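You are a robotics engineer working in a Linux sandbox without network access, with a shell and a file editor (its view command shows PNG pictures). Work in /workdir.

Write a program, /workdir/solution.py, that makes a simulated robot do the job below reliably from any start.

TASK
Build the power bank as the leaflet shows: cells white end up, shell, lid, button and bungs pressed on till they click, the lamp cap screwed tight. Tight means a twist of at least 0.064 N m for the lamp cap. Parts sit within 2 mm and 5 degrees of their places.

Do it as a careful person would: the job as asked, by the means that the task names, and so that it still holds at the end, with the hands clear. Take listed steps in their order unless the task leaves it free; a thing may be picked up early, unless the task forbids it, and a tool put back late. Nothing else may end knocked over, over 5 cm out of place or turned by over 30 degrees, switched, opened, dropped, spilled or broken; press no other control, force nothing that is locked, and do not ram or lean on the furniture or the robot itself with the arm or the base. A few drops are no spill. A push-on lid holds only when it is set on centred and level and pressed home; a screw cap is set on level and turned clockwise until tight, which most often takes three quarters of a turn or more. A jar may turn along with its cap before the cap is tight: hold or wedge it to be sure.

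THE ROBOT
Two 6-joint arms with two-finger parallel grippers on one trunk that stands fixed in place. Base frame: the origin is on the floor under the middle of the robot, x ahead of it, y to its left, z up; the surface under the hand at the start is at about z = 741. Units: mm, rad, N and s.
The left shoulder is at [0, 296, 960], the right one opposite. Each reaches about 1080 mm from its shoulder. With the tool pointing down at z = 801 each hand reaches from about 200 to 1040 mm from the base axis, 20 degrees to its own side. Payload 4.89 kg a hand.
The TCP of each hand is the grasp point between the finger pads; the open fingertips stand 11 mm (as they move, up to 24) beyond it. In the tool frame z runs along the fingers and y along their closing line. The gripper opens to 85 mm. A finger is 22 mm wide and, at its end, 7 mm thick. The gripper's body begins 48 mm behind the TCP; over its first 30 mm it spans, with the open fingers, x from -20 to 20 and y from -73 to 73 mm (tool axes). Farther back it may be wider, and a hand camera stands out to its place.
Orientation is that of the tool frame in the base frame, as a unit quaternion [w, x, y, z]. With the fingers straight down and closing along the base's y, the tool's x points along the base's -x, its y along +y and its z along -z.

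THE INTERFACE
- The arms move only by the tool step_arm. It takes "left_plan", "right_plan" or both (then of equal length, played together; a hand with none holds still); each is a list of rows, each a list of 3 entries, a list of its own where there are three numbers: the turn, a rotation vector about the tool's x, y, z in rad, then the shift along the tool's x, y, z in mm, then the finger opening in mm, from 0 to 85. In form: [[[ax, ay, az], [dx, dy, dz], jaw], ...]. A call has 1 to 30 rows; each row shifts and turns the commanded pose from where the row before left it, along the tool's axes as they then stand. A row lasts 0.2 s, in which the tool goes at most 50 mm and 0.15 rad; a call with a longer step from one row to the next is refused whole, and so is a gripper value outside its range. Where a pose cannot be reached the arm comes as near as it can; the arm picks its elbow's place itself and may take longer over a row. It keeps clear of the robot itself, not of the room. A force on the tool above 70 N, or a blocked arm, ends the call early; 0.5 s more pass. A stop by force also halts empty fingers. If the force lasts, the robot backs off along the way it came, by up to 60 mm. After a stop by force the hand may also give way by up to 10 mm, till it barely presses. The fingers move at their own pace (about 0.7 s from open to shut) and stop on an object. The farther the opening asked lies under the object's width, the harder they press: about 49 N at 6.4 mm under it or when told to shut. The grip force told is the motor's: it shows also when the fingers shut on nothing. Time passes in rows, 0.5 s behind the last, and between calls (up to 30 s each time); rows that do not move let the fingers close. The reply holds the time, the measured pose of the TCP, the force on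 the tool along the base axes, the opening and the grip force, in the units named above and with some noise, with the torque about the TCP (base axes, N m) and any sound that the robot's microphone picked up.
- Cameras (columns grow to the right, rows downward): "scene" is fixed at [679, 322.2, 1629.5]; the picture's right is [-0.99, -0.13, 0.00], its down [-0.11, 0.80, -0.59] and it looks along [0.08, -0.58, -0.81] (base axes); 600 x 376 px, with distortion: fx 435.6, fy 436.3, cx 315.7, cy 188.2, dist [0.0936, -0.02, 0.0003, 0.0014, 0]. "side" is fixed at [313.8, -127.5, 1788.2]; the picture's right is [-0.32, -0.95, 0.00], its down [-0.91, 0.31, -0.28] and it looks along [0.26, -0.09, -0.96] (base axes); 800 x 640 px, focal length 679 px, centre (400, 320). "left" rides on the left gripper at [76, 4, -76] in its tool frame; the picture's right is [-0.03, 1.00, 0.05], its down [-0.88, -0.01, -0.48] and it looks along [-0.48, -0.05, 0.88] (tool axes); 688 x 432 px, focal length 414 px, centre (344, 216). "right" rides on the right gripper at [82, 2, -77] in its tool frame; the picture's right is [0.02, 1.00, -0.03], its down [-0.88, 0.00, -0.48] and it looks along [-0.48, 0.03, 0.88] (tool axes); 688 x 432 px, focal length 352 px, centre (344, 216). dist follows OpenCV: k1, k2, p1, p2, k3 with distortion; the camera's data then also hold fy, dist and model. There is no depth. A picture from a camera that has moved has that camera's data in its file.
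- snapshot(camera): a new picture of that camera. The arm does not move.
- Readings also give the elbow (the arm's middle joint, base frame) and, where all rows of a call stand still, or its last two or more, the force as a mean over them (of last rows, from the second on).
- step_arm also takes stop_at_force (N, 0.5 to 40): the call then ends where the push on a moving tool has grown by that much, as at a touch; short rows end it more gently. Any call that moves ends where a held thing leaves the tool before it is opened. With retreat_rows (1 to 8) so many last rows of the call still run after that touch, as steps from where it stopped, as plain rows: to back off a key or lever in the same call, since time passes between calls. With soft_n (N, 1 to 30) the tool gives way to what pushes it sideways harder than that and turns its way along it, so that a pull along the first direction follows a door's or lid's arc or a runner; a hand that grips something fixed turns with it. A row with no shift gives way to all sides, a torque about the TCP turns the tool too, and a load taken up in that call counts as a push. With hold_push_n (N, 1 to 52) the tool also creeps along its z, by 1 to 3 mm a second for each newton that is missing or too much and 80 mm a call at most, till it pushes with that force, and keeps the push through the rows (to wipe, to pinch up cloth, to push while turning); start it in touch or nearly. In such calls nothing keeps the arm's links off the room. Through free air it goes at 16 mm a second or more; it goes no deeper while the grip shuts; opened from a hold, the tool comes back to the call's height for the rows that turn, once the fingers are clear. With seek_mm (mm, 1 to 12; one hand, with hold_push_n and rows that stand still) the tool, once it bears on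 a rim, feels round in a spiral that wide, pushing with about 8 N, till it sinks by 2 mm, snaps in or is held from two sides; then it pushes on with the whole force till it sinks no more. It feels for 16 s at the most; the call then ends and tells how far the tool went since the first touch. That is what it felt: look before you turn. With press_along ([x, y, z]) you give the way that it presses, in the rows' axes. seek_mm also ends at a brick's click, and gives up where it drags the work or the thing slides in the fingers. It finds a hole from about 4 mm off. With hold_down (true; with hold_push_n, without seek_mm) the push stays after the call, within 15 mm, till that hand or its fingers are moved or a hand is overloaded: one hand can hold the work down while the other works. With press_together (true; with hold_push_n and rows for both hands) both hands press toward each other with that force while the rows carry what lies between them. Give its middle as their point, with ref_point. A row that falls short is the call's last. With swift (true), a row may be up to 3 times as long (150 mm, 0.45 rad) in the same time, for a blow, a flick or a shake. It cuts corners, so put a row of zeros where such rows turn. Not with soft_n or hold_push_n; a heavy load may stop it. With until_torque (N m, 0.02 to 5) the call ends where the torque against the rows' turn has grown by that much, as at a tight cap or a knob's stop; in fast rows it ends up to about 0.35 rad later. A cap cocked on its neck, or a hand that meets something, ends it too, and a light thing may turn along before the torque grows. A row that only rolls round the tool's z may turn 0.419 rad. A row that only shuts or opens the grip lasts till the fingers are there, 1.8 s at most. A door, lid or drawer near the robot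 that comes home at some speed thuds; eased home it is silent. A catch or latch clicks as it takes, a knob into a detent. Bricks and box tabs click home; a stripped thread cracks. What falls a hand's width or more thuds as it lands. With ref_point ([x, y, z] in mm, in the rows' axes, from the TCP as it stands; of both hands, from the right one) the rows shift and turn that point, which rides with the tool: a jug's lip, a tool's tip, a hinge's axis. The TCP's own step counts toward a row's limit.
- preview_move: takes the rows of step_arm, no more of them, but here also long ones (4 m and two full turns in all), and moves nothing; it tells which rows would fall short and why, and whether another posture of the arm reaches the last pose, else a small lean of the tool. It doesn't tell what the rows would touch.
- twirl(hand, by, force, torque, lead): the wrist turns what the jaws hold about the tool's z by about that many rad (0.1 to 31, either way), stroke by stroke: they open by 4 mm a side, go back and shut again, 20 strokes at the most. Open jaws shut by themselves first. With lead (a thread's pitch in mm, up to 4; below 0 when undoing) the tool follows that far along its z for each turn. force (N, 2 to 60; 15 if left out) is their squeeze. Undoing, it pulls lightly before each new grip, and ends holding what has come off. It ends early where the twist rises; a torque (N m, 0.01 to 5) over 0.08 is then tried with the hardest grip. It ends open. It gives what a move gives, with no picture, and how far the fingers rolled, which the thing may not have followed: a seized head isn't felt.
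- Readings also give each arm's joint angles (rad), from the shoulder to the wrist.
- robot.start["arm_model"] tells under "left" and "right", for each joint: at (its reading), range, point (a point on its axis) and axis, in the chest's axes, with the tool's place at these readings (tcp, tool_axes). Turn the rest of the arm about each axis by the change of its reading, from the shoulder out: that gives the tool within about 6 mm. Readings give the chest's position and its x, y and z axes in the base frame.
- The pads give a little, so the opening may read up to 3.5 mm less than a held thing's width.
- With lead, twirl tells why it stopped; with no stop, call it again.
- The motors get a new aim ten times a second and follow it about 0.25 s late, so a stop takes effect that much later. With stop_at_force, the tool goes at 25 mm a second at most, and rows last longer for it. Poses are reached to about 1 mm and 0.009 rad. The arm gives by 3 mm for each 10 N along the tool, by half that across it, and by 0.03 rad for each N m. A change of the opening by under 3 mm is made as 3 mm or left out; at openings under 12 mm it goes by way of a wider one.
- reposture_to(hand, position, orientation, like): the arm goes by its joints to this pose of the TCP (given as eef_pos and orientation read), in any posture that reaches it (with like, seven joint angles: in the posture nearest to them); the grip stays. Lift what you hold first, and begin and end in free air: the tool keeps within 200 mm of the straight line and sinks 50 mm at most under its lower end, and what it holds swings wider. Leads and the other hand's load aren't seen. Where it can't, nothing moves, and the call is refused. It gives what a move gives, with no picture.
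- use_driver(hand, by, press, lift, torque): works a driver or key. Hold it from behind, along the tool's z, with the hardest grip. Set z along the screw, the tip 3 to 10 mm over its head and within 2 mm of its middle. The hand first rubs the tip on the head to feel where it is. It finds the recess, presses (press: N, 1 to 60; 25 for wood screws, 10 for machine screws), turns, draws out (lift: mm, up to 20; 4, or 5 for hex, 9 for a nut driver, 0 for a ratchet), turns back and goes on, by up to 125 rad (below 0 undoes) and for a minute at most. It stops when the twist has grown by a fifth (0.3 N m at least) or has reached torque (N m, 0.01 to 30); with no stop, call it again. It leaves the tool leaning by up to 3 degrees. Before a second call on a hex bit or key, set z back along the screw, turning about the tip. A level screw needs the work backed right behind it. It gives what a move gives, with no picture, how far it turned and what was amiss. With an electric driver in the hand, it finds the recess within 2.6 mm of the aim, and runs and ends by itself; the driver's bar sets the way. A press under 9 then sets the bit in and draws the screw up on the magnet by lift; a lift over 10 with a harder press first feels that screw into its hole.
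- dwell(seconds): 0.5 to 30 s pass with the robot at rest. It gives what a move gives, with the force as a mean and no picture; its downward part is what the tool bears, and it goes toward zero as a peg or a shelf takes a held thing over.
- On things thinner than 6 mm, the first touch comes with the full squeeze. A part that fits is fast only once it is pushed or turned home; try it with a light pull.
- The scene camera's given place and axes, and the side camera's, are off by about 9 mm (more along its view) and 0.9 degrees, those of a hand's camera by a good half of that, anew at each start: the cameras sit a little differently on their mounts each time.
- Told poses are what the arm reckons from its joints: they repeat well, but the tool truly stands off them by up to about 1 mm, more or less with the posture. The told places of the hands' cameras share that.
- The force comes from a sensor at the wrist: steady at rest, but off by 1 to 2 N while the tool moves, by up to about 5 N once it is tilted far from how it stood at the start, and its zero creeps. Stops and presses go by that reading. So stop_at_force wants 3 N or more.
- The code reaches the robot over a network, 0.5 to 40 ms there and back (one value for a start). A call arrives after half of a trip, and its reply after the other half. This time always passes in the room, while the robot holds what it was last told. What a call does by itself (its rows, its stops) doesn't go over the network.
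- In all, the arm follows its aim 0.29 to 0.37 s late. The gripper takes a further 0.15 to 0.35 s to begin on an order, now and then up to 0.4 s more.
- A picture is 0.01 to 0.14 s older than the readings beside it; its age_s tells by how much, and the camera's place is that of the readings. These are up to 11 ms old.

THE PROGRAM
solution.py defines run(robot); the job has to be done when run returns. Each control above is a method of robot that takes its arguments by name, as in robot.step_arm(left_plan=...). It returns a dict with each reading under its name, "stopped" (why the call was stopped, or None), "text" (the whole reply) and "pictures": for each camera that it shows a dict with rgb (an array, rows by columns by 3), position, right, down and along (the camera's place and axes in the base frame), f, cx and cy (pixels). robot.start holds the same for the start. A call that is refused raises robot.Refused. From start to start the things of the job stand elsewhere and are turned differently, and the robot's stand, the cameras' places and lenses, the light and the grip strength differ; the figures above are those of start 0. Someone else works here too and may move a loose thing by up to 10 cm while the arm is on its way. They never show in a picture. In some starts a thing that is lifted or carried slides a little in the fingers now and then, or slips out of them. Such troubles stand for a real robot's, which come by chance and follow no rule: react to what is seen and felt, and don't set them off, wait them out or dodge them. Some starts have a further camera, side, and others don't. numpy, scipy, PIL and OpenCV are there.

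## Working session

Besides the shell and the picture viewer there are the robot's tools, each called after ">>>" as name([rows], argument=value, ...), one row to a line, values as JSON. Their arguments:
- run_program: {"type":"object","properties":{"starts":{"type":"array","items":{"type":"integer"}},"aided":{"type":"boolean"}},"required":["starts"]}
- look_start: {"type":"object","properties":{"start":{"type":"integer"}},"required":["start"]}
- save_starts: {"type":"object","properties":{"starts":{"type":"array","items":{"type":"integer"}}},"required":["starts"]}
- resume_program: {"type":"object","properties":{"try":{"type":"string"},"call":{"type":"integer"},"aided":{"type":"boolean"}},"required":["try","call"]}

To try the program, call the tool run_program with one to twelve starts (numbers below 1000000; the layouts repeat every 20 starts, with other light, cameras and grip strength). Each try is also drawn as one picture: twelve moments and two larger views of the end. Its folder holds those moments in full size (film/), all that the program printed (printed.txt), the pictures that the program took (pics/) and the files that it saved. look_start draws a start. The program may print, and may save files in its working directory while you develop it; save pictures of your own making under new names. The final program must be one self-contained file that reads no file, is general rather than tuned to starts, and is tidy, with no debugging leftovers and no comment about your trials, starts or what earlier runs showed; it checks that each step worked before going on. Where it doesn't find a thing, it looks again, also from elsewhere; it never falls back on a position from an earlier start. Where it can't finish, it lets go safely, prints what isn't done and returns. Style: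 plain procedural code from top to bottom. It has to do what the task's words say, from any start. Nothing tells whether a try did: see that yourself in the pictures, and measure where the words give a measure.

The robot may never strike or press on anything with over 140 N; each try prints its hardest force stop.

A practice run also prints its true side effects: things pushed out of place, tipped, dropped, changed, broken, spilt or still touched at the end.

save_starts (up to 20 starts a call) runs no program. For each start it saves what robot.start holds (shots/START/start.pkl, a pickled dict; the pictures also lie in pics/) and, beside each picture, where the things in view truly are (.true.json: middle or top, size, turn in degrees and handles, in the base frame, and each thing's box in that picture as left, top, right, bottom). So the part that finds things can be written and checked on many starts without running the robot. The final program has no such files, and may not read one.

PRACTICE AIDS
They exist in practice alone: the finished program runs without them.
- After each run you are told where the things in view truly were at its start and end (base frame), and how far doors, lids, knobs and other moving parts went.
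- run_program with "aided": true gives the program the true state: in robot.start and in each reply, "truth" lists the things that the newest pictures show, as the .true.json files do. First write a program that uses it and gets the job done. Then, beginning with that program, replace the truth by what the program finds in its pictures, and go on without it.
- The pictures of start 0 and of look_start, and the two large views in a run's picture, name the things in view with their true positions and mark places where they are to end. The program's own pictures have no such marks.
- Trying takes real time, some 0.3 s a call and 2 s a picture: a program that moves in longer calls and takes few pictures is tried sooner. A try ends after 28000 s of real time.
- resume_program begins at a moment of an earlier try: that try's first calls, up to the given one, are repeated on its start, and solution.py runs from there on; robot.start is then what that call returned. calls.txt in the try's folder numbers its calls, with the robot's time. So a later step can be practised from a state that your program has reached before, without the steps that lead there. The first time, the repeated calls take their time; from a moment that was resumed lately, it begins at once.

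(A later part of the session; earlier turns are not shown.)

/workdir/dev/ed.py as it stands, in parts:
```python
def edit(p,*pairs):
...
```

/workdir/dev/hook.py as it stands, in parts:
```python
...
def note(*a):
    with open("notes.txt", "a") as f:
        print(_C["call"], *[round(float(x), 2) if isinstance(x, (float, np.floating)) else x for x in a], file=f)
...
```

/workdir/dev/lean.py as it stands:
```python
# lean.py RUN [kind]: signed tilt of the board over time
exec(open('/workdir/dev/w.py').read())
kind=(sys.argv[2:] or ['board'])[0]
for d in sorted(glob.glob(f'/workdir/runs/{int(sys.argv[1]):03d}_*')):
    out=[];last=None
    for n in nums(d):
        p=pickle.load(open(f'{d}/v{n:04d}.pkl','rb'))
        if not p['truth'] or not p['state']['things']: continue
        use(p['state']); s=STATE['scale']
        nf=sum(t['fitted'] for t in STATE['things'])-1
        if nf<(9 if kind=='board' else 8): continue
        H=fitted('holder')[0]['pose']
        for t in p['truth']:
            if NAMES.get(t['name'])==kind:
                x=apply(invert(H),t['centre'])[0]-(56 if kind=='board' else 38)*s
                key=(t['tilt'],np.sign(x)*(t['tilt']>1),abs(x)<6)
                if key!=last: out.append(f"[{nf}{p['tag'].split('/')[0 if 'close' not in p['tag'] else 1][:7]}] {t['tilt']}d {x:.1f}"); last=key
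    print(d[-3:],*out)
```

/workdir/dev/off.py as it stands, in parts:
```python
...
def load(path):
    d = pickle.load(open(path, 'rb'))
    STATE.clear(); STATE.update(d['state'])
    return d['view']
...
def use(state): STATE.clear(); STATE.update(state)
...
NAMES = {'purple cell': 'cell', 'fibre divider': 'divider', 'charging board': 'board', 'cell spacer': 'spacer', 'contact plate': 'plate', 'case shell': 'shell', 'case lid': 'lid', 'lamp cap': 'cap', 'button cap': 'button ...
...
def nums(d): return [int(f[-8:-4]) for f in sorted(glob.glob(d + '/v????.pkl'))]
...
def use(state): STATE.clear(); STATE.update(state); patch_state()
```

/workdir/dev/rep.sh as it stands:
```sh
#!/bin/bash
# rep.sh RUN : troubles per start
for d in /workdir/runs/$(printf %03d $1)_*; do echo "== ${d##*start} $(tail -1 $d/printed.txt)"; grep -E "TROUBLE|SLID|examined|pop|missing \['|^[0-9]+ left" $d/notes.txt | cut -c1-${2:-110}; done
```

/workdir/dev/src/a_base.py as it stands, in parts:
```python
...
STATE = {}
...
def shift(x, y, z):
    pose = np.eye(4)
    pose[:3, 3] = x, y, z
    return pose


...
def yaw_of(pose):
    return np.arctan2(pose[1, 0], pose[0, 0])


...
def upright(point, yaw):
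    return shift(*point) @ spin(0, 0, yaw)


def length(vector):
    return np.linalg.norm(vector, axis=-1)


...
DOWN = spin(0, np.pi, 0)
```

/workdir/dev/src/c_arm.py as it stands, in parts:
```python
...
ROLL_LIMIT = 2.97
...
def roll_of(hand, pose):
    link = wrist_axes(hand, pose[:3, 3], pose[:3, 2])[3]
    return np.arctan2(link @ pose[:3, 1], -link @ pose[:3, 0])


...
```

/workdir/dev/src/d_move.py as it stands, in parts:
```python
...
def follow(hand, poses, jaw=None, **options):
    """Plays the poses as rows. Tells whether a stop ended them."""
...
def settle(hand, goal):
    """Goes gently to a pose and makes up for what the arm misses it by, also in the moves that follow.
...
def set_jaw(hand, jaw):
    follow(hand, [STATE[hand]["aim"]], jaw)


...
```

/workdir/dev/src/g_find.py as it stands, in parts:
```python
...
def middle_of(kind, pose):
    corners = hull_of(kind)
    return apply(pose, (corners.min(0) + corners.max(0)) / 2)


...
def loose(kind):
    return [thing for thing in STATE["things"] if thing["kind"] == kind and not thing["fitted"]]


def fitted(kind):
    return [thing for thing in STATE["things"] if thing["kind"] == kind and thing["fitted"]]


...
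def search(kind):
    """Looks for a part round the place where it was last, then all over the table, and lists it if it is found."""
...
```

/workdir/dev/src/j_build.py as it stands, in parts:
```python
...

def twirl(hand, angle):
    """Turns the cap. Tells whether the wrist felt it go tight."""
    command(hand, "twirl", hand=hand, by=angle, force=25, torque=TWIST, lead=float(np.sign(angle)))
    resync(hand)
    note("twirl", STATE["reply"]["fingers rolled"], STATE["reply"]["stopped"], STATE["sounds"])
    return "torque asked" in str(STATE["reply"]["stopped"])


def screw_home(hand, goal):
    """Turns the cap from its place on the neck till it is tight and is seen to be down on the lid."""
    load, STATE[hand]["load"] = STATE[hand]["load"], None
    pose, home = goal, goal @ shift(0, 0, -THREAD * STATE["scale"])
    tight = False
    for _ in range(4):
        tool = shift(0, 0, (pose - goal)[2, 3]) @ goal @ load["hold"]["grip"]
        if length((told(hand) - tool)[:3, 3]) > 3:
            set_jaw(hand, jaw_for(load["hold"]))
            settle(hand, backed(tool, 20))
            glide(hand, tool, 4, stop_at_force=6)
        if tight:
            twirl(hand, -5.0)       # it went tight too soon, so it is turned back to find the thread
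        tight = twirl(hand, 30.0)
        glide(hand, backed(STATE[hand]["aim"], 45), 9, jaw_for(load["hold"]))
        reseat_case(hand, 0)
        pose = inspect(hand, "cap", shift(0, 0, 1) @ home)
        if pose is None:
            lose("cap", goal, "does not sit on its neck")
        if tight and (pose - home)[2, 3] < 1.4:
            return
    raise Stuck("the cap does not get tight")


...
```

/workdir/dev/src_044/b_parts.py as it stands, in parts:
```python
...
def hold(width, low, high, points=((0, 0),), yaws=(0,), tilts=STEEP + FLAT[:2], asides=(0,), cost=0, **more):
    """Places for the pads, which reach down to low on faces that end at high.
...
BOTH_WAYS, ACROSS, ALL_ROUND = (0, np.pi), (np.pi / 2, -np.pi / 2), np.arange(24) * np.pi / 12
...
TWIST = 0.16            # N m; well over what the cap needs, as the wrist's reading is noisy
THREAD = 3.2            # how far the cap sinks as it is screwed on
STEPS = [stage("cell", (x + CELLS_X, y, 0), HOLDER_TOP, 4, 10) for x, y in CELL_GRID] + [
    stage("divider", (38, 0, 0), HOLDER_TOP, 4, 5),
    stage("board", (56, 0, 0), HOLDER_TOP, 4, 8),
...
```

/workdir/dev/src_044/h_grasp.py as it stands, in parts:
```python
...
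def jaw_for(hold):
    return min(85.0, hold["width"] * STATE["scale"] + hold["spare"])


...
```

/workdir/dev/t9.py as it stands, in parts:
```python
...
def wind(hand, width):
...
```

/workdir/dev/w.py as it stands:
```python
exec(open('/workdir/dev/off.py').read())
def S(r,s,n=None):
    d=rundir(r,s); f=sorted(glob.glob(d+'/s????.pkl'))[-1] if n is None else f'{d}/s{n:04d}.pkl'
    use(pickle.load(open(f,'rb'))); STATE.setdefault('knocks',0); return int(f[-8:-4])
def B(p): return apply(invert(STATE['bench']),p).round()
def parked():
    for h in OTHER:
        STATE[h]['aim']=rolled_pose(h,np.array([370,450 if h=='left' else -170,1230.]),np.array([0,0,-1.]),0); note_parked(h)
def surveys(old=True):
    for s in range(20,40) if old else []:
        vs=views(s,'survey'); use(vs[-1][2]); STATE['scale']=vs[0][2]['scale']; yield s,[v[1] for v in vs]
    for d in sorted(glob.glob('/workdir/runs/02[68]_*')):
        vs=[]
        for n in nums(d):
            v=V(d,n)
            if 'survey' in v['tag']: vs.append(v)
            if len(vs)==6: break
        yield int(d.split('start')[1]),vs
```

```bash
cd /workdir/dev; cut -c1-130 ../runs/048_start169/notes.txt; grep until_torque ../runs/048_start169/log.txt | cut -c1-150 | sed "s/{'until_torque': 0.12}//"
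```

```text
573 cap right 0 0 cost 0.76 share 1.0 [-1.2  0.3 -0.2  0.   0.   0. ] z -0.23
584 last look 0.8
585 grip -0.14 [0.1, -1.1, 1.7]
588 in hand 0.8 0.4 [-0.   0.  -0.1 -0. ] 
591 down 0 0 -0.92 None
592 TRUE down 1.0 4 [2.44 0.64] yaw 0.33 cells [0.73 0.24] [0.2, -0.2, 0.6] [0.04, 0.09, 0.0]
596 TRUE stroke 4 [3.44 0.71] yaw -0.67 cells [0.79 1.  ] [0.7, -1.1, -2.0] [0.22, 0.13, 0.01]
598 TRUE opened 4 [3.44 0.71] yaw -0.67 cells [0.8  0.88] [0.5, -0.8, 1.1] [0.12, 0.04, 0.0]
602 TRUE shut 4 [2.44 0.64] yaw -0.67 cells [0.8  0.88] [0.4, -0.8, 1.5] [0.07, 0.03, 0.0]
610 TRUE stroke 4 [3.44 0.71] yaw -0.67 cells [0.79 1.  ] [0.2, 0.1, 0.3] [0.07, 0.03, 0.01]
612 TRUE opened 4 [3.44 0.71] yaw -0.67 cells [1.28 1.16] [0.5, -0.3, 1.5] [0.05, 0.04, -0.03]
616 TRUE shut 4 [3.44 0.71] yaw -0.67 cells [0.78 1.13] [1.1, -0.6, 1.3] [0.09, 0.1, -0.03]
624 TRUE stroke 4 [3.44 0.71] yaw -0.67 cells [0.93 0.89] [0.4, -1.5, 1.4] [0.24, 0.04, -0.02]
626 TRUE opened 4 [3.44 0.71] yaw -0.67 cells [0.93 0.89] [0.4, -1.5, 0.8] [0.23, 0.03, 0.0]
630 TRUE shut 4 [3.44 0.71] yaw -0.67 cells [0.92 1.01] [1.3, -1.3, 1.2] [0.2, 0.13, 0.01]
638 TRUE stroke 4 [3.44 0.71] yaw -0.67 cells [0.81 0.75] [0.7, -1.8, -0.7] [0.25, 0.13, 0.05]
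640 TRUE opened 4 [3.44 0.71] yaw -0.67 cells [0.8  0.88] [1.4, -0.7, 1.5] [0.11, 0.17, -0.04]
644 TRUE shut 4 [3.44 0.71] yaw -0.67 cells [0.8  0.88] [0.9, -0.9, 1.9] [0.15, 0.08, -0.03]
645 stop stopped in row 11 (right hand): the torque grew by the amount asked; the commanded pose is now the measured one
646 TRUE tight 4 [3.44 0.71] yaw -0.67 cells [0.79 1.  ] [1.2, -1.1, 1.0] [0.19, 0.16, -0.15]
648 TRUE opened 4 [3.44 0.71] yaw -0.67 cells [0.8  0.88] [1.0, -1.2, 0.8] [0.19, 0.11, -0.03]
649 twirl 0.02 the twist at the wrist rose to the torque asked for []
650 TRUE twirled 4 [3.36 1.71] yaw 0.33 cells [1.27 1.29] [0.9, -1.2, 1.4] [0.21, 0.09, -0.02]
655 SEEN cap 0.95 [ 0.5 -0.3 -0.7  0.   0.   0.2]
660 bung right 0 0 cost 1.59 share 1.0 [-0.1 -0.1  0.3  0.   0.  -2.9] z 0.63
671 last look 0.88
672 grip -0.18 [1.7, -1.3, 2.2]
675 in hand 0.67 0.83 [ 0.   0.  -0.1  0. ] 
684 down 0 0 2.54 None
685 press 14 [1.7, -0.7, 14.6] [-0.4 -0.1 -2.2] []
686 press 22 [1.2, -0.8, 21.4] [ 0.2  0.  -0.1] []
687 press 28 [2.1, -0.5, 28.2] [-0.4  0.  -0.1] []
688 press 34 [1.9, -0.3, 33.0] [-0.1  0.  -0.1] []
689 press 40 [-0.7, -1.3, 41.3] [ 0.4 -0.3 -1.4] ['snap']
690 press 3 [2.1, -3.5, 4.2] [-0.2  0.5  0.4] ['snap']
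690 in -0.97
696 SEEN bung 0.9 [-0.3  0.  -0.4  0.   0.  -0.4]
697 TRUE bung 4 [3.44 0.71] yaw -0.67 cells [0.79 1.  ] [0.4, -0.9, 0.8] [0.14, 0.04, -0.03]
699 free 48 [-0. -0.  0.  0.]
703 bung right -0.45 0 cost 4.41 share 0.82 [ 0.3  0.1  0.5  0.   0.  -2.5] z 0.48
712 last look 0.94
713 grip -0.16 [1.0, -1.2, -0.7]
716 in hand 1.0 0.91 [ 0.   0.  -0.5 -0. ] 
723 down 0 0 0.72 None
730 bung right 0 0 cost 1.9 share 1.0 [ 0.5  0.7  0.2  0.  -0.  -0.8] z 0.19
735 last look 0.91
736 grip -0.18 [0.6, -0.1, 2.1]
739 in hand 0.83 0.83 [ 0.   0.  -0.4  0. ] 
741 down 0 0 0.49 None
742 press 14 [0.6, -0.3, 14.4] [-0.1 -0.1 -0.3] []
743 press 22 [-0.6, -0.4, 21.0] [ 0.3  0.  -0.2] []
744 press 28 [0.9, -1.1, 29.1] [-0.4 -0.2 -0.2] []
745 press 34 [0.4, -1.2, 33.7] [-0.1 -0.1 -0.1] []
746 press 40 [2.1, 0.7, 40.1] [-0.2  0.2 -1.1] ['snap']
747 press 3 [0.8, -0.9, 3.8] [1.1 0.2 0.4] ['snap']
747 in -1.01
753 SEEN bung 0.87 [ 0.1 -0.1 -0.3  0.   0.  -0.1]
754 TRUE bung 4 [3.44 0.71] yaw -0.67 cells [1.3  0.91] [0.1, -0.5, 0.8] [0.07, 0.0, -0.02]
593 step_ r  964.3 [635.0, -194.1, 874.8] F [0.3, -1.1, 1.2] M [0.13, 0.08, 0.01] o 27.5 47.3 
594 step_ r  970.9 [635.1, -194.4, 874.8] F [1.0, 0.1, -1.5] M [0.04, 0.12, 0.01] o 27.5 48.1 
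595 step_ r  977.5 [635.1, -194.4, 874.6] F [0.7, -1.1, -2.0] M [0.22, 0.13, 0.01] o 27.5 48.3 
603 step_ r  995.2 [635.4, -194.2, 875.4] F [0.5, -0.7, 1.1] M [0.11, 0.07, -0.01] o 27.5 16.1 
604 step_ r  1001.8 [635.4, -194.2, 875.3] F [0.3, -0.5, 1.1] M [0.08, 0.04, -0.01] o 27.5 17.4 
605 step_ r  1008.4 [635.4, -194.4, 875.1] F [-0.2, -0.7, 1.4] M [0.11, -0.04, -0.01] o 27.5 16.2 
606 step_ r  1015.0 [635.4, -194.3, 875.0] F [0.5, -0.9, 1.9] M [0.16, 0.05, 0.0] o 27.5 16.7 
607 step_ r  1021.6 [635.5, -194.1, 874.8] F [-0.1, -1.5, 0.8] M [0.24, -0.05, -0.02] o 27.5 16.8 
608 step_ r  1029.0 [635.7, -194.1, 874.8] F [0.1, -0.8, 1.1] M [0.14, 0.01, 0.01] o 27.5 16.3 
609 step_ r  1035.6 [635.7, -194.2, 874.8] F [0.2, 0.1, 0.3] M [0.07, 0.03, 0.01] o 27.5 16.0 
617 step_ r  1054.5 [635.4, -194.0, 875.4] F [0.4, -1.1, 1.3] M [0.17, 0.03, -0.01] o 27.5 17.3 
618 step_ r  1061.1 [635.3, -194.1, 875.3] F [0.7, -0.6, 1.4] M [0.13, 0.04, -0.01] o 27.5 17.3 
619 step_ r  1067.7 [635.6, -194.2, 875.2] F [0.9, -0.6, 1.5] M [0.09, 0.11, 0.01] o 27.5 17.1 
620 step_ r  1074.3 [635.4, -194.2, 875.1] F [0.8, -0.5, 1.3] M [0.07, 0.08, 0.01] o 27.5 17.2 
621 step_ r  1080.9 [635.4, -194.4, 875.0] F [0.3, -0.8, 0.4] M [0.12, 0.03, -0.01] o 27.5 17.2 
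622 step_ r  1087.5 [635.3, -194.5, 875.0] F [0.6, -0.6, 1.6] M [0.15, 0.06, -0.02] o 27.5 16.9 
623 step_ r  1094.1 [635.1, -194.4, 874.9] F [0.4, -1.5, 1.4] M [0.24, 0.04, -0.02] o 27.5 16.1 
631 step_ r  1112.8 [635.4, -194.2, 875.2] F [0.2, -1.6, 1.6] M [0.25, 0.01, -0.01] o 27.5 18.3 
632 step_ r  1119.4 [635.1, -194.2, 875.1] F [0.7, -1.1, 1.7] M [0.3, 0.23, -0.02] o 27.5 18.0 
633 step_ r  1126.0 [635.2, -194.2, 875.0] F [0.7, -0.9, 1.5] M [0.15, 0.09, 0.0] o 27.5 18.6 
634 step_ r  1132.6 [635.2, -194.1, 874.9] F [1.2, -1.3, 1.5] M [0.2, 0.15, -0.03] o 27.5 18.5 
635 step_ r  1139.2 [635.2, -194.0, 874.8] F [0.9, -1.3, 1.5] M [0.21, 0.13, -0.01] o 27.5 17.8 
636 step_ r  1146.6 [635.4, -194.0, 874.7] F [0.7, -0.8, 1.2] M [0.15, 0.1, -0.02] o 27.5 18.1 
637 step_ r  1153.6 [635.1, -194.1, 874.9] F [0.7, -1.8, -0.7] M [0.25, 0.13, 0.05] o 27.5 17.8 
645 step_ r  1170.6 [635.0, -193.7, 875.3] F [1.2, -1.1, 1.0] M [0.19, 0.16, -0.15] o 27.5 18.4 stopped in row 11 (right hand): 
```

```bash
cd /workdir/dev; python3 - <<'EOF'
from ed import edit
edit('j_build.py','''def twirl(hand, angle):''','''def wind(hand, hold):
    """Runs the cap down its thread till it resists. Slow strokes that begin across the case do not jolt the board."""
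    arm = STATE[hand]
    for _ in range(10):
        turns = np.arange(0.03, min(2.62, ROLL_LIMIT - roll_of(hand, arm["aim"])), 0.03)
        resists = follow(hand, [arm["aim"] @ upright([0, 0, PITCH * turn / (2 * np.pi)], turn) for turn in turns],
                         until_torque=0.75 * TWIST)
        set_jaw(hand, jaw_for(hold))
        note("wind", STATE["reply"]["time_s"], resists, STATE["sounds"])
        if resists:
            return
        across = [upright(arm["aim"][:3, 3], yaw_of(STATE["bench"]) + yaw) @ DOWN for yaw in BOTH_WAYS]
        settle(hand, min(across, key=lambda pose: abs(roll_of(hand, pose) + 1.3)))
        set_jaw(hand, hold["width"] * STATE["scale"] - 4)


def twirl(hand, angle):''','lead=float(np.sign(angle))','lead=float(np.sign(angle) * PITCH)','''    tight = False
''','''    wind(hand, load["hold"])
    tight = False
''','''    pose, home = goal, goal @ shift(0, 0, -THREAD * STATE["scale"])
''','''    pose = home = goal @ shift(0, 0, -THREAD * STATE["scale"])
''')
edit('b_parts.py','''THREAD = 3.2            # how far the cap sinks as it is screwed on
''','''THREAD = 3.2            # how far the cap sinks as it is screwed on
PITCH = 1.0
''')
EOF
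sed -n '/^def screw_home/,/^def choose/p' src/j_build.py; ./build.sh hook.py
```

```text
def screw_home(hand, goal):
    """Turns the cap from its place on the neck till it is tight and is seen to be down on the lid."""
    load, STATE[hand]["load"] = STATE[hand]["load"], None
    pose = home = goal @ shift(0, 0, -THREAD * STATE["scale"])
    wind(hand, load["hold"])
    tight = False
    for _ in range(4):
        tool = shift(0, 0, (pose - goal)[2, 3]) @ goal @ load["hold"]["grip"]
        if length((told(hand) - tool)[:3, 3]) > 3:
            set_jaw(hand, jaw_for(load["hold"]))
            settle(hand, backed(tool, 20))
            glide(hand, tool, 4, stop_at_force=6)
        if tight:
            twirl(hand, -5.0)       # it went tight too soon, so it is turned back to find the thread
        tight = twirl(hand, 30.0)
        glide(hand, backed(STATE[hand]["aim"], 45), 9, jaw_for(load["hold"]))
        reseat_case(hand, 0)
        pose = inspect(hand, "cap", shift(0, 0, 1) @ home)
        if pose is None:
            lose("cap", goal, "does not sit on its neck")
        if tight and (pose - home)[2, 3] < 1.4:
            return
    raise Stuck("the cap does not get tight")


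def choose(kind, goal):
```

>>> run_program(starts=[187,191,180,181,183,188,193,197], aided=true)

```text
start 187: the program ran to its end; ended at 1791 s after 975 calls; force stops 0; side effects: none; picture: runs/049_start187/film.png
truly, at the start (base frame, mm): purple cell middle [646.0, -33.0, 769.0], turned -105.0 degrees; purple cell middle [632.0, -104.0, 773.0], turned 138.0 degrees; purple cell middle [587.0, -132.0, 773.0], turned -158.0 degrees; purple cell middle [624.0, -141.0, 773.0], turned 52.0 degrees; purple cell middle [579.0, -168.0, 773.0], turned -146.0 degrees; purple cell middle [617.0, -177.0, 773.0], turned 5.0 degrees; purple cell middle [571.0, -205.0, 773.0], turned 114.0 degrees; purple cell middle [519.0, -297.0, 769.0], turned 156.0 degrees; fibre divider middle [708.0, -198.0, 772.0], turned -100.0 degrees; charging board middle [701.0, -238.0, 777.0], turned -100.0 degrees; cell spacer middle [436.0, -190.0, 747.0], turned -80.0 degrees; contact plate middle [714.0, -420.0, 754.0], turned -99.0 degrees; case shell middle [610.0, -655.0, 776.0], turned -97.0 degrees; case lid middle [381.0, -343.0, 747.0], turned -153.0 degrees; lamp cap middle [613.0, -526.0, 746.0], turned -144.0 degrees; button cap middle [696.0, -421.0, 744.0], turned -121.0 degrees
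truly, at the end (base frame, mm): purple cell middle [617.0, -333.0, 781.0], turned -131.0 degrees; purple cell middle [590.0, -353.0, 781.0], turned 26.0 degrees; purple cell middle [611.0, -380.0, 781.0], turned 135.0 degrees; purple cell middle [614.0, -356.0, 781.0], turned -15.0 degrees; purple cell middle [584.0, -400.0, 781.0], turned 102.0 degrees; purple cell middle [587.0, -376.0, 781.0], turned -107.0 degrees; purple cell middle [608.0, -403.0, 781.0], turned 48.0 degrees; purple cell middle [593.0, -330.0, 781.0], turned 149.0 degrees; fibre divider middle [594.0, -419.0, 779.0], turned 83.0 degrees; charging board middle [592.0, -436.0, 784.0], turned 83.0 degrees; cell spacer middle [601.0, -366.0, 811.0], turned 83.0 degrees; contact plate middle [601.0, -366.0, 817.0], turned -97.0 degrees; case shell middle [599.0, -382.0, 787.0], turned -97.0 degrees; case lid middle [599.0, -382.0, 827.0], turned -97.0 degrees; lamp cap middle [603.0, -344.0, 837.0], turned -171.0 degrees; button cap middle [598.0, -387.0, 835.0], turned -170.0 degrees
the board slipped out of the fingers
the board was not gripped as it should be
the power bank is built

start 191: the program ran to its end; ended at 1547 s after 783 calls; force stops 0; side effects: none; picture: runs/049_start191/film.png
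truly, at the start (base frame, mm): purple cell middle [558.0, 91.0, 782.0], turned -24.0 degrees; purple cell middle [769.0, 255.0, 786.0], turned -85.0 degrees; purple cell middle [729.0, 211.0, 786.0], turned -33.0 degrees; purple cell middle [772.0, 214.0, 786.0], turned 40.0 degrees; purple cell middle [732.0, 169.0, 786.0], turned 165.0 degrees; purple cell middle [776.0, 172.0, 786.0], turned 143.0 degrees; purple cell middle [675.0, -192.0, 782.0], turned -59.0 degrees; purple cell middle [768.0, -220.0, 782.0], turned 53.0 degrees; fibre divider middle [875.0, 164.0, 784.0], turned -114.0 degrees; charging board middle [856.0, 123.0, 790.0], turned -114.0 degrees; cell spacer middle [621.0, -20.0, 756.0], turned -99.0 degrees; contact plate middle [927.0, -118.0, 763.0], turned -78.0 degrees; case shell middle [1081.0, -331.0, 776.0], turned 28.0 degrees; case lid middle [899.0, -358.0, 757.0], turned -73.0 degrees; lamp cap middle [672.0, -346.0, 756.0], turned -62.0 degrees; button cap middle [737.0, -80.0, 753.0], turned 123.0 degrees
truly, at the end (base frame, mm): purple cell middle [788.0, -5.0, 794.0], turned -31.0 degrees; purple cell middle [825.0, -80.0, 794.0], turned -3.0 degrees; purple cell middle [795.0, -57.0, 794.0], turned 34.0 degrees; purple cell middle [798.0, -82.0, 794.0], turned 107.0 degrees; purple cell middle [819.0, -28.0, 794.0], turned 142.0 degrees; purple cell middle [822.0, -54.0, 794.0], turned 30.0 degrees; purple cell middle [792.0, -31.0, 794.0], turned 23.0 degrees; purple cell middle [815.0, -2.0, 794.0], turned 60.0 degrees; fibre divider middle [814.0, -102.0, 793.0], turned 97.0 degrees; charging board middle [816.0, -121.0, 798.0], turned 97.0 degrees; cell spacer middle [807.0, -43.0, 828.0], turned -83.0 degrees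; contact plate middle [807.0, -42.0, 836.0], turned -83.0 degrees; case shell middle [809.0, -60.0, 802.0], turned 97.0 degrees; case lid middle [809.0, -60.0, 847.0], turned -83.0 degrees; lamp cap middle [804.0, -17.0, 858.0], turned -18.0 degrees; button cap middle [810.0, -66.0, 856.0], turned 123.0 degrees
the power bank is built

start 180: the program ran to its end; ended at 1751 s after 921 calls; force stops 0; side effects: none; picture: runs/049_start180/film.png
truly, at the start (base frame, mm): purple cell middle [566.0, 39.0, 771.0], turned -180.0 degrees; purple cell middle [801.0, 46.0, 771.0], turned -39.0 degrees; purple cell middle [592.0, -69.0, 775.0], turned 75.0 degrees; purple cell middle [772.0, -109.0, 771.0], turned 72.0 degrees; purple cell middle [585.0, -105.0, 775.0], turned 30.0 degrees; purple cell middle [623.0, -113.0, 775.0], turned -60.0 degrees; purple cell middle [677.0, -108.0, 771.0], turned 151.0 degrees; purple cell middle [713.0, -169.0, 771.0], turned 116.0 degrees; fibre divider middle [855.0, -117.0, 774.0], turned -82.0 degrees; charging board middle [860.0, -157.0, 779.0], turned -82.0 degrees; cell spacer middle [939.0, 24.0, 749.0], turned -150.0 degrees; contact plate middle [805.0, -255.0, 757.0], turned -111.0 degrees; case shell middle [773.0, -500.0, 767.0], turned -93.0 degrees; case lid middle [671.0, -510.0, 749.0], turned -80.0 degrees; lamp cap middle [674.0, -616.0, 748.0], turned -78.0 degrees; button cap middle [666.0, -659.0, 746.0], turned -118.0 degrees
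truly, at the end (base frame, mm): purple cell middle [727.0, -241.0, 783.0], turned 136.0 degrees; purple cell middle [721.0, -287.0, 783.0], turned -131.0 degrees; purple cell middle [693.0, -306.0, 783.0], turned 140.0 degrees; purple cell middle [700.0, -261.0, 783.0], turned 140.0 degrees; purple cell middle [717.0, -310.0, 783.0], turned 11.0 degrees; purple cell middle [724.0, -264.0, 783.0], turned -129.0 degrees; purple cell middle [704.0, -238.0, 783.0], turned 143.0 degrees; purple cell middle [697.0, -284.0, 783.0], turned -177.0 degrees; fibre divider middle [702.0, -323.0, 781.0], turned -99.0 degrees; charging board middle [700.0, -339.0, 786.0], turned -99.0 degrees; cell spacer middle [710.0, -274.0, 813.0], turned 82.0 degrees; contact plate middle [710.0, -274.0, 819.0], turned -99.0 degrees; case shell middle [708.0, -290.0, 789.0], turned -99.0 degrees; case lid middle [708.0, -290.0, 829.0], turned -99.0 degrees; lamp cap middle [714.0, -252.0, 839.0], turned -136.0 degrees; button cap middle [707.0, -295.0, 837.0], turned -51.0 degrees
the cell slipped out of the fingers
the button slipped out of the fingers
the power bank is built

start 181: the program ran to its end; ended at 1555 s after 795 calls; force stops 0; side effects: none; picture: runs/049_start181/film.png
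truly, at the start (base frame, mm): purple cell middle [625.0, 54.0, 781.0], turned -103.0 degrees; purple cell middle [854.0, -33.0, 781.0], turned -28.0 degrees; purple cell middle [734.0, -16.0, 785.0], turned -18.0 degrees; purple cell middle [778.0, -26.0, 785.0], turned -121.0 degrees; purple cell middle [724.0, -59.0, 785.0], turned 6.0 degrees; purple cell middle [768.0, -69.0, 785.0], turned -63.0 degrees; purple cell middle [638.0, -153.0, 781.0], turned -92.0 degrees; purple cell middle [710.0, -167.0, 781.0], turned 79.0 degrees; fibre divider middle [892.0, -131.0, 784.0], turned -106.0 degrees; charging board middle [879.0, -176.0, 790.0], turned -106.0 degrees; cell spacer middle [942.0, -21.0, 754.0], turned 114.0 degrees; contact plate middle [842.0, -282.0, 762.0], turned -98.0 degrees; case shell middle [834.0, -431.0, 775.0], turned -88.0 degrees; case lid middle [747.0, -608.0, 755.0], turned 67.0 degrees; lamp cap middle [648.0, -389.0, 754.0], turned 43.0 degrees; button cap middle [503.0, -506.0, 751.0], turned -89.0 degrees
truly, at the end (base frame, mm): purple cell middle [750.0, -225.0, 794.0], turned -129.0 degrees; purple cell middle [777.0, -230.0, 794.0], turned -53.0 degrees; purple cell middle [735.0, -304.0, 794.0], turned 32.0 degrees; purple cell middle [772.0, -256.0, 794.0], turned 168.0 degrees; purple cell middle [763.0, -310.0, 794.0], turned -64.0 degrees; purple cell middle [739.0, -278.0, 794.0], turned 1.0 degrees; purple cell middle [745.0, -251.0, 794.0], turned -27.0 degrees; purple cell middle [768.0, -283.0, 794.0], turned 8.0 degrees; fibre divider middle [745.0, -325.0, 792.0], turned -100.0 degrees; charging board middle [743.0, -343.0, 798.0], turned -100.0 degrees; cell spacer middle [756.0, -267.0, 829.0], turned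 80.0 degrees; contact plate middle [756.0, -267.0, 837.0], turned -100.0 degrees; case shell middle [753.0, -286.0, 802.0], turned -100.0 degrees; case lid middle [753.0, -286.0, 848.0], turned -100.0 degrees; lamp cap middle [761.0, -241.0, 860.0], turned -157.0 degrees; button cap middle [752.0, -291.0, 857.0], turned -52.0 degrees
the power bank is built

start 183: the program ran to its end; ended at 1344 s after 756 calls; force stops 0; side effects: none; picture: runs/049_start183/film.png
truly, at the start (base frame, mm): purple cell middle [615.0, 6.0, 768.0], turned -133.0 degrees; purple cell middle [713.0, 159.0, 772.0], turned -131.0 degrees; purple cell middle [688.0, 109.0, 772.0], turned -10.0 degrees; purple cell middle [726.0, 123.0, 772.0], turned 142.0 degrees; purple cell middle [702.0, 73.0, 772.0], turned 138.0 degrees; purple cell middle [739.0, 87.0, 772.0], turned -111.0 degrees; purple cell middle [715.0, 37.0, 772.0], turned 68.0 degrees; purple cell middle [858.0, -101.0, 768.0], turned -61.0 degrees; fibre divider middle [858.0, 32.0, 770.0], turned -101.0 degrees; charging board middle [850.0, -9.0, 776.0], turned -101.0 degrees; cell spacer middle [912.0, -158.0, 755.0], turned 103.0 degrees; contact plate middle [875.0, 169.0, 742.0], turned 16.0 degrees; case shell middle [842.0, -465.0, 763.0], turned 84.0 degrees; case lid middle [609.0, -198.0, 745.0], turned -70.0 degrees; lamp cap middle [760.0, -399.0, 744.0], turned 153.0 degrees; button cap middle [864.0, -201.0, 742.0], turned -84.0 degrees
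truly, at the end (base frame, mm): purple cell middle [771.0, -121.0, 779.0], turned -162.0 degrees; purple cell middle [747.0, -146.0, 779.0], turned -100.0 degrees; purple cell middle [771.0, -145.0, 779.0], turned -99.0 degrees; purple cell middle [773.0, -193.0, 779.0], turned 69.0 degrees; purple cell middle [772.0, -169.0, 779.0], turned 64.0 degrees; purple cell middle [748.0, -194.0, 779.0], turned -94.0 degrees; purple cell middle [747.0, -170.0, 779.0], turned 102.0 degrees; purple cell middle [746.0, -122.0, 779.0], turned -59.0 degrees; fibre divider middle [761.0, -209.0, 778.0], turned -89.0 degrees; charging board middle [761.0, -229.0, 783.0], turned -89.0 degrees; cell spacer middle [759.0, -158.0, 811.0], turned -89.0 degrees; contact plate middle [759.0, -158.0, 817.0], turned -89.0 degrees; case shell middle [760.0, -174.0, 787.0], turned 91.0 degrees; case lid middle [760.0, -174.0, 828.0], turned -89.0 degrees; lamp cap middle [759.0, -134.0, 838.0], turned 145.0 degrees; button cap middle [760.0, -179.0, 836.0], turned -120.0 degrees
the plate lies otherwise than it seemed
the power bank is built

start 188: the program ran to its end; ended at 1446 s after 749 calls; force stops 0; side effects: none; picture: runs/049_start188/film.png
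truly, at the start (base frame, mm): purple cell middle [492.0, 132.0, 769.0], turned -62.0 degrees; purple cell middle [727.0, 173.0, 773.0], turned -170.0 degrees; purple cell middle [687.0, 136.0, 773.0], turned 14.0 degrees; purple cell middle [727.0, 136.0, 773.0], turned -81.0 degrees; purple cell middle [687.0, 99.0, 773.0], turned -151.0 degrees; purple cell middle [726.0, 98.0, 773.0], turned 125.0 degrees; purple cell middle [668.0, -6.0, 769.0], turned -156.0 degrees; purple cell middle [671.0, -143.0, 769.0], turned -123.0 degrees; fibre divider middle [850.0, 47.0, 772.0], turned -113.0 degrees; charging board middle [834.0, 9.0, 777.0], turned -113.0 degrees; cell spacer middle [845.0, -138.0, 756.0], turned 95.0 degrees; contact plate middle [831.0, 161.0, 744.0], turned 166.0 degrees; case shell middle [938.0, -462.0, 765.0], turned 121.0 degrees; case lid middle [769.0, -329.0, 747.0], turned -171.0 degrees; lamp cap middle [655.0, -320.0, 746.0], turned 13.0 degrees; button cap middle [597.0, -186.0, 744.0], turned -101.0 degrees
truly, at the end (base frame, mm): purple cell middle [769.0, -102.0, 781.0], turned -106.0 degrees; purple cell middle [769.0, -126.0, 781.0], turned 116.0 degrees; purple cell middle [746.0, -149.0, 781.0], turned 60.0 degrees; purple cell middle [770.0, -149.0, 781.0], turned -155.0 degrees; purple cell middle [746.0, -172.0, 781.0], turned -90.0 degrees; purple cell middle [770.0, -173.0, 781.0], turned 52.0 degrees; purple cell middle [746.0, -125.0, 781.0], turned -96.0 degrees; purple cell middle [745.0, -102.0, 781.0], turned -122.0 degrees; fibre divider middle [759.0, -190.0, 779.0], turned -90.0 degrees; charging board middle [759.0, -208.0, 784.0], turned -89.0 degrees; cell spacer middle [758.0, -137.0, 811.0], turned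 91.0 degrees; contact plate middle [757.0, -138.0, 818.0], turned 91.0 degrees; case shell middle [758.0, -154.0, 788.0], turned -89.0 degrees; case lid middle [758.0, -154.0, 828.0], turned -89.0 degrees; lamp cap middle [758.0, -114.0, 838.0], turned -92.0 degrees; button cap middle [758.0, -158.0, 836.0], turned -98.0 degrees
the power bank is built

start 193: the program ran to its end; ended at 1477 s after 777 calls; force stops 0; side effects: none; picture: runs/049_start193/film.png
truly, at the start (base frame, mm): purple cell middle [563.0, 159.0, 784.0], turned -113.0 degrees; purple cell middle [694.0, 278.0, 788.0], turned 154.0 degrees; purple cell middle [666.0, 222.0, 788.0], turned -88.0 degrees; purple cell middle [709.0, 237.0, 788.0], turned 28.0 degrees; purple cell middle [681.0, 181.0, 788.0], turned 132.0 degrees; purple cell middle [724.0, 197.0, 788.0], turned -99.0 degrees; purple cell middle [696.0, 141.0, 788.0], turned -103.0 degrees; purple cell middle [858.0, 111.0, 784.0], turned 76.0 degrees; fibre divider middle [800.0, 222.0, 787.0], turned -71.0 degrees; charging board middle [816.0, 178.0, 793.0], turned -71.0 degrees; cell spacer middle [872.0, 368.0, 758.0], turned -177.0 degrees; contact plate middle [909.0, -5.0, 765.0], turned -53.0 degrees; case shell middle [1078.0, -283.0, 779.0], turned -144.0 degrees; case lid middle [901.0, -337.0, 758.0], turned -101.0 degrees; lamp cap middle [930.0, -155.0, 757.0], turned 45.0 degrees; button cap middle [740.0, -88.0, 754.0], turned -153.0 degrees
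truly, at the end (base frame, mm): purple cell middle [752.0, 51.0, 797.0], turned -130.0 degrees; purple cell middle [792.0, 5.0, 797.0], turned 77.0 degrees; purple cell middle [780.0, 57.0, 797.0], turned -135.0 degrees; purple cell middle [798.0, -21.0, 797.0], turned -34.0 degrees; purple cell middle [759.0, 25.0, 797.0], turned 176.0 degrees; purple cell middle [771.0, -27.0, 797.0], turned -41.0 degrees; purple cell middle [786.0, 31.0, 797.0], turned -165.0 degrees; purple cell middle [765.0, -1.0, 797.0], turned 150.0 degrees; fibre divider middle [788.0, -43.0, 795.0], turned -77.0 degrees; charging board middle [794.0, -65.0, 801.0], turned -77.0 degrees; cell spacer middle [775.0, 14.0, 832.0], turned -77.0 degrees; contact plate middle [775.0, 14.0, 840.0], turned 103.0 degrees; case shell middle [779.0, -4.0, 805.0], turned -77.0 degrees; case lid middle [779.0, -4.0, 851.0], turned -77.0 degrees; lamp cap middle [769.0, 40.0, 863.0], turned 167.0 degrees; button cap middle [781.0, -9.0, 860.0], turned -151.0 degrees
the power bank is built

start 197: the program ran to its end; ended at 619 s after 341 calls; force stops 0; side effects: bank cell on the floor; picture: runs/049_start197/film.png
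truly, at the start (base frame, mm): purple cell middle [513.0, 94.0, 769.0], turned -7.0 degrees; purple cell middle [736.0, -2.0, 769.0], turned 97.0 degrees; purple cell middle [569.0, 60.0, 769.0], turned 109.0 degrees; purple cell middle [665.0, -16.0, 773.0], turned -121.0 degrees; purple cell middle [615.0, -36.0, 773.0], turned 65.0 degrees; purple cell middle [651.0, -51.0, 773.0], turned 82.0 degrees; purple cell middle [457.0, -216.0, 769.0], turned -94.0 degrees; purple cell middle [489.0, -258.0, 769.0], turned 70.0 degrees; fibre divider middle [775.0, -146.0, 771.0], turned -82.0 degrees; charging board middle [780.0, -186.0, 776.0], turned -82.0 degrees; cell spacer middle [744.0, -298.0, 757.0], turned 89.0 degrees; contact plate middle [842.0, -24.0, 743.0], turned -12.0 degrees; case shell middle [830.0, -594.0, 764.0], turned -55.0 degrees; case lid middle [694.0, -494.0, 747.0], turned -83.0 degrees; lamp cap middle [498.0, -344.0, 746.0], turned -63.0 degrees; button cap middle [558.0, -347.0, 743.0], turned -117.0 degrees
truly, at the end (base frame, mm): purple cell middle [623.0, -273.0, 780.0], turned 43.0 degrees; purple cell middle [651.0, -255.0, 780.0], turned 27.0 degrees; purple cell middle [634.0, -205.0, 780.0], turned 84.0 degrees; purple cell middle [314.0, -471.0, 7.0], turned -168.0 degrees; purple cell middle [626.0, -250.0, 780.0], turned 116.0 degrees; purple cell middle [655.0, -232.0, 780.0], turned 12.0 degrees; purple cell middle [630.0, -227.0, 780.0], turned -28.0 degrees; purple cell middle [659.0, -209.0, 780.0], turned 61.0 degrees; fibre divider middle [775.0, -146.0, 771.0], turned -82.0 degrees; charging board middle [780.0, -186.0, 776.0], turned -82.0 degrees; cell spacer middle [744.0, -298.0, 757.0], turned 89.0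 degrees; contact plate middle [842.0, -24.0, 743.0], turned -12.0 degrees; case shell middle [830.0, -594.0, 764.0], turned -55.0 degrees; case lid middle [694.0, -494.0, 747.0], turned -83.0 degrees; lamp cap middle [498.0, -344.0, 746.0], turned -63.0 degrees; button cap middle [558.0, -347.0, 743.0], turned -117.0 degrees
the cell slipped out of the fingers
no loose cell is to be seen
not done: cell, divider, board, spacer, plate, shell, lid, button, cap, bung, bung
```

```bash
cd /workdir/dev; ./rep.sh 49 | grep -v -E "left \[|SLID"; python3 lean.py 49 | sed 's/\[9take_ai\][^[]*//g; s/\[9look_in\][^[]*//g; s/inspect/i/g'; grep -h -E "twirl|SEEN cap" ../runs/049_*/notes.txt | cut -c1-50; grep -B8 -A3 slipped ../runs/049_start197/notes.txt | cut -c1-130; grep -B3 "left the tool" ../runs/049_start197/log.txt | cut -c1-260; grep -h "heard" ../runs/049_start197/log.txt | cut -c1-40,120-260
```

```text
== 180 the power bank is built
243 TROUBLE Trouble('the cell slipped out of the fingers') stopped in row 5 (right hand): the held thing left 
258 examined cell 0.85 0.93 [-168.5 -175.6   22.9] 89.76
258 examined cell 0.45 0.94 [-168.5 -175.6   22.7] 89.71
329 examined cell 0.7 0.99 [ -80.7 -202.9   -0. ] 0.16
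329 examined cell 0.49 0.99 [ -80.6 -202.8   -0. ] 0.1
602 TROUBLE Trouble('the button slipped out of the fingers') stopped in row 15 (right hand): the held thing le
617 examined button 0.95 0.95 [-61.5 130.9   9.8] 175.02
617 examined button 0.43 0.91 [-61.8 130.4   9.9] 174.12
662 examined button 0.97 1.0 [ -85.6 -203.     6.4] 86.88
662 examined button 0.47 1.0 [ -85.6 -203.     6.6] 87.43
695 examined button 0.96 0.99 [ -56.2 -238.5   -0.1] 0.63
695 examined button 0.48 0.99 [ -56.1 -238.4   -0.1] 0.64
== 181 the power bank is built
== 183 the power bank is built
379 TROUBLE Trouble('the plate lies otherwise than it seemed') None None
== 187 the power bank is built
28 missing ['button'] True 0.93 738.53
40 missing ['button'] True 0.93 738.53
339 TROUBLE Trouble('the board slipped out of the fingers') stopped in row 12 (right hand): the held thing lef
355 examined board 0.87 0.66 [-114.5   64.1    0.8] 77.28
355 examined board 0.39 0.54 [-75.2  32.   12.5] 102.84
396 examined board 0.78 0.71 [-105.6 -225.1    5.5] 91.99
396 examined board 0.4 0.7 [-105.4 -225.2    5. ] 90.37
409 TROUBLE Trouble('the board was not gripped as it should be') None None
425 examined board 0.77 0.69 [-109.1 -227.1    5.4] 91.62
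425 examined board 0.4 0.69 [-109.  -227.2    5.2] 90.76
472 examined board 0.83 0.7 [-217.  -305.6    4. ] 89.66
472 examined board 0.4 0.56 [-242.7 -259.5    4.8] 89.27
== 188 the power bank is built
== 191 the power bank is built
== 193 the power bank is built
== 197 not done: cell, divider, board, spacer, plate, shell, lid, button, cap, bung, bung
142 TROUBLE Trouble('the cell slipped out of the fingers') stopped in row 14 (right hand): the held thing left
158 examined cell 0.49 0.39 [-333.3 -184.8   54.8] 175.45
180 [12i] 2d -1.0 [15i] 4d -1.2
181 [9i] 4d -3.0 [9i] 1d 0.1 [14i] 4d -3.0
183 [9i] 1d -1.1 [15i] 4d 2.9
187 [9look_at] 78d -142.9 [9look_at] 91d -141.0 [9look_at] 91d -286.3 [9i] 2d 0.9 [12i] 4d 0.7
188 [9i] 4d -3.1 [9i] 1d -0.1 [14i] 2d -0.1 [15i] 4d 0.9
191 [9i] 4d -2.5 [9i] 2d 0.6 [15i] 4d 2.5
193 [9i] 4d -2.1 [9i] 1d 1.0 [15i] 4d 3.0
197
849 twirl 0.02 the twist at the wrist rose to the 
854 SEEN cap 0.96 [-0.1 -0.3 -1.6  0.   0.  -0.1]
680 twirl 0.0 the twist at the wrist rose to the t
685 SEEN cap 0.95 [ 0.2 -0.1 -2.2  0.   0.   0.5]
652 twirl 0.02 the twist at the wrist rose to the 
657 SEEN cap 0.93 [ 0.1 -0.2 -1.5  0.   0.  -0.5]
872 twirl 10.73 the twist at the wrist rose to the
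877 SEEN cap 0.95 [-0.1 -0.2 -0.8  0.   0.  -0.1]
662 twirl 0.02 the twist at the wrist rose to the 
667 SEEN cap 0.96 [-0.1 -0.2 -0.5  0.   0.  -0.4]
690 twirl 0.02 the twist at the wrist rose to the 
695 SEEN cap 0.89 [ 0.2 -0.5 -2.6  0.   0.  -0.6]
714 twirl 0.0 the twist at the wrist rose to the t
719 SEEN cap 0.96 [ 0.1  0.2 -1.7  0.   0.   0.2]
112 last look 0.89
113 grip 0.05 [0.0, 0.1, 0.5]
116 in hand 0.52 0.53 [ 0.  -0.5  2.9  0. ] SLID
125 down 0 0 -3.33 None
131 SEEN cell 1.0 [ 0.1  0.2 -0.6  0.   0.   0. ]
135 cell right 0 5.5 cost 2.49 share 0.77 [-0.3 -0.2 -0.1  0.   0.   0. ] z 3.64
139 last look 0.73
140 grip 0.05 [0.2, 0.0, 0.6]
142 TROUBLE Trouble('the cell slipped out of the fingers') stopped in row 14 (right hand): the held thing left the tool; the comma
149 sighting cell 0.99 [-335.54 -186.01   18.47]
158 ends -0.14 0.0 shares 0.31 0.34
158 examined cell 0.49 0.39 [-333.3 -184.8   54.8] 175.45
138 step_ r {'stop_at_force': 6} 255.7 [669.8, -13.8, 809.7] F [0.1, 0.5, 0.2] M [-0.04, 0.02, -0.03] o 26.0 0.1 
140 step_ r  257.4 [669.9, -13.8, 809.7] F [0.2, 0.0, 0.6] M [0.0, -0.01, -0.02] o 16.8 54.3 
141 step_ r  259.1 [669.5, -13.6, 833.8] F [0.2, 0.0, -0.7] M [0.0, 0.03, -0.03] o 16.8 53.7 
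142 step_ r  262.5 [661.6, -158.1, 894.5] F [-0.1, -0.2, -0.2] M [0.03, -0.02, -0.02] o 0.0 43.5 stopped in row 14 (right hand): the held thing left the tool; the commanded pose is now the measured one
144 step_ r  268.9 [672.7, -160.3, 1012.
```

```bash
cd /workdir/dev; cat > roll.py <<'EOF'
# roll.py : path of slipped things after each slip (truth)
exec(open('/workdir/dev/w.py').read())
for d in sorted(sum([glob.glob(f'/workdir/runs/{p}') for p in sys.argv[1:]],[])):
    if not os.path.exists(d+'/notes.txt'): continue
    T={}
    for l in open(d+'/log.txt'):
        m=re.search(r' (\d+\.\d) \[',l); T[int(l.split()[0])]=float(m[1])
    tm=lambda n:T[max(k for k in T if k<=n)]
    for l in open(d+'/notes.txt'):
        m=re.match(r"(\d+) TROUBLE .*the (\w+) (slipped|was let fall)",l)
        if not m or m[2] not in ('cell','button','cap'): continue
        n0=int(m[1]); N=nums(d); L=lambda n:pickle.load(open(f'{d}/v{n:04d}.pkl','rb'))
        p=L(max(n for n in N if n<n0)); use(p['state'])
        if not p['truth']: continue
        out=[]
        for n in [n for n in N if n>n0][:9]:
            p=L(n); use(p['state'])
            if not out: out.append(str(B(STATE['astray'][m[2]][:3,3])) if m[2] in STATE['astray'] else '')
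            for t in p['truth']:
                if NAMES.get(t['name'])==m[2] and all(length(middle_of(m[2],o['pose'])-t['centre'])>6 for o in loose(m[2])+fitted(m[2])):
                    out.append('%d:(%d,%d,%d)'%(tm(n)-tm(n0),*B(t['centre'])))
        print(d.split('/')[-1],n0,m[2],*out)
EOF
python3 roll.py '02[6-9]*' '03*' '04*'
```

```text
028_start88 254 cell  5:(-217,-59,23) 10:(-217,-59,23) 14:(-217,-59,23) 17:(-217,-59,23) 20:(-217,-59,23) 23:(-217,-59,23) 26:(-217,-59,23) 29:(-217,-59,23) 38:(-217,-59,23)
028_start96 123 cell  3:(-247,-47,37) 7:(-247,-47,37) 17:(-247,-47,37) 20:(-247,-47,37) 34:(-247,-47,37) 38:(-247,-47,37) 56:(-247,-47,37) 60:(-247,-47,37) 81:(-247,-47,37)
030_start88 182 cell [-291.  -68.   35.] 6:(-292,-68,33) 10:(-292,-68,33) 13:(-292,-68,33) 20:(-292,-68,33) 24:(-292,-68,33) 28:(-292,-68,33) 31:(-292,-68,33)
030_start95 115 cell [-203. -144.   78.] 5:(-256,-204,8) 8:(-256,-204,8) 12:(-256,-204,8) 21:(-256,-204,8) 25:(-256,-204,8) 29:(-256,-204,8) 33:(-256,-204,8)
030_start95 230 cell [-116.  -89.  100.] 5:(-143,-125,37) 8:(-143,-125,37) 12:(-143,-125,37) 21:(-143,-125,37) 25:(-143,-125,37) 29:(-143,-125,37) 33:(-143,-125,37)
030_start95 355 cell [-237. -177.   33.] 8:(-253,-203,8) 12:(-253,-203,8) 16:(-253,-203,8) 24:(-253,-203,8) 28:(-253,-203,8) 32:(-253,-203,8) 36:(-253,-203,8)
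031_start102 194 cell [-208.  -47.   30.] 6:(-210,-48,36) 9:(-210,-48,36) 13:(-210,-48,36) 21:(-210,-48,36) 25:(-210,-48,36) 29:(-210,-48,36) 33:(-210,-48,36)
044_start117 54 cell [-301. -120.   25.] 6:(-326,-136,9) 9:(-326,-136,9) 13:(-326,-136,9) 21:(-326,-136,9) 25:(-326,-136,9) 29:(-326,-136,9) 33:(-326,-136,9)
047_start169 172 cell [-231. -130.  101.] 4:(-230,-128,37) 7:(-230,-128,37) 10:(-230,-128,37) 19:(-230,-128,37) 23:(-230,-128,37) 27:(-230,-128,37) 31:(-230,-128,37)
049_start180 243 cell [-161. -151.   95.] 4:(-171,-146,23) 8:(-171,-146,23) 11:(-171,-146,23) 20:(-171,-146,23) 24:(-171,-146,23) 28:(-171,-146,23) 32:(-171,-146,23)
049_start180 602 button [  5.  -1. 122.] 5:(-62,130,4) 8:(-62,130,4) 12:(-62,130,4) 18:(-62,130,4) 22:(-62,130,4) 26:(-62,130,4) 30:(-62,130,4)
049_start197 142 cell [-103.    2.   88.] 6:(265,-283,-732) 9:(265,-283,-732) 13:(265,-283,-732) 22:(265,-283,-732) 26:(265,-283,-732) 31:(265,-283,-732) 35:(265,-283,-732) 39:(265,-283,-732) 42:(265,-283,-732)
```

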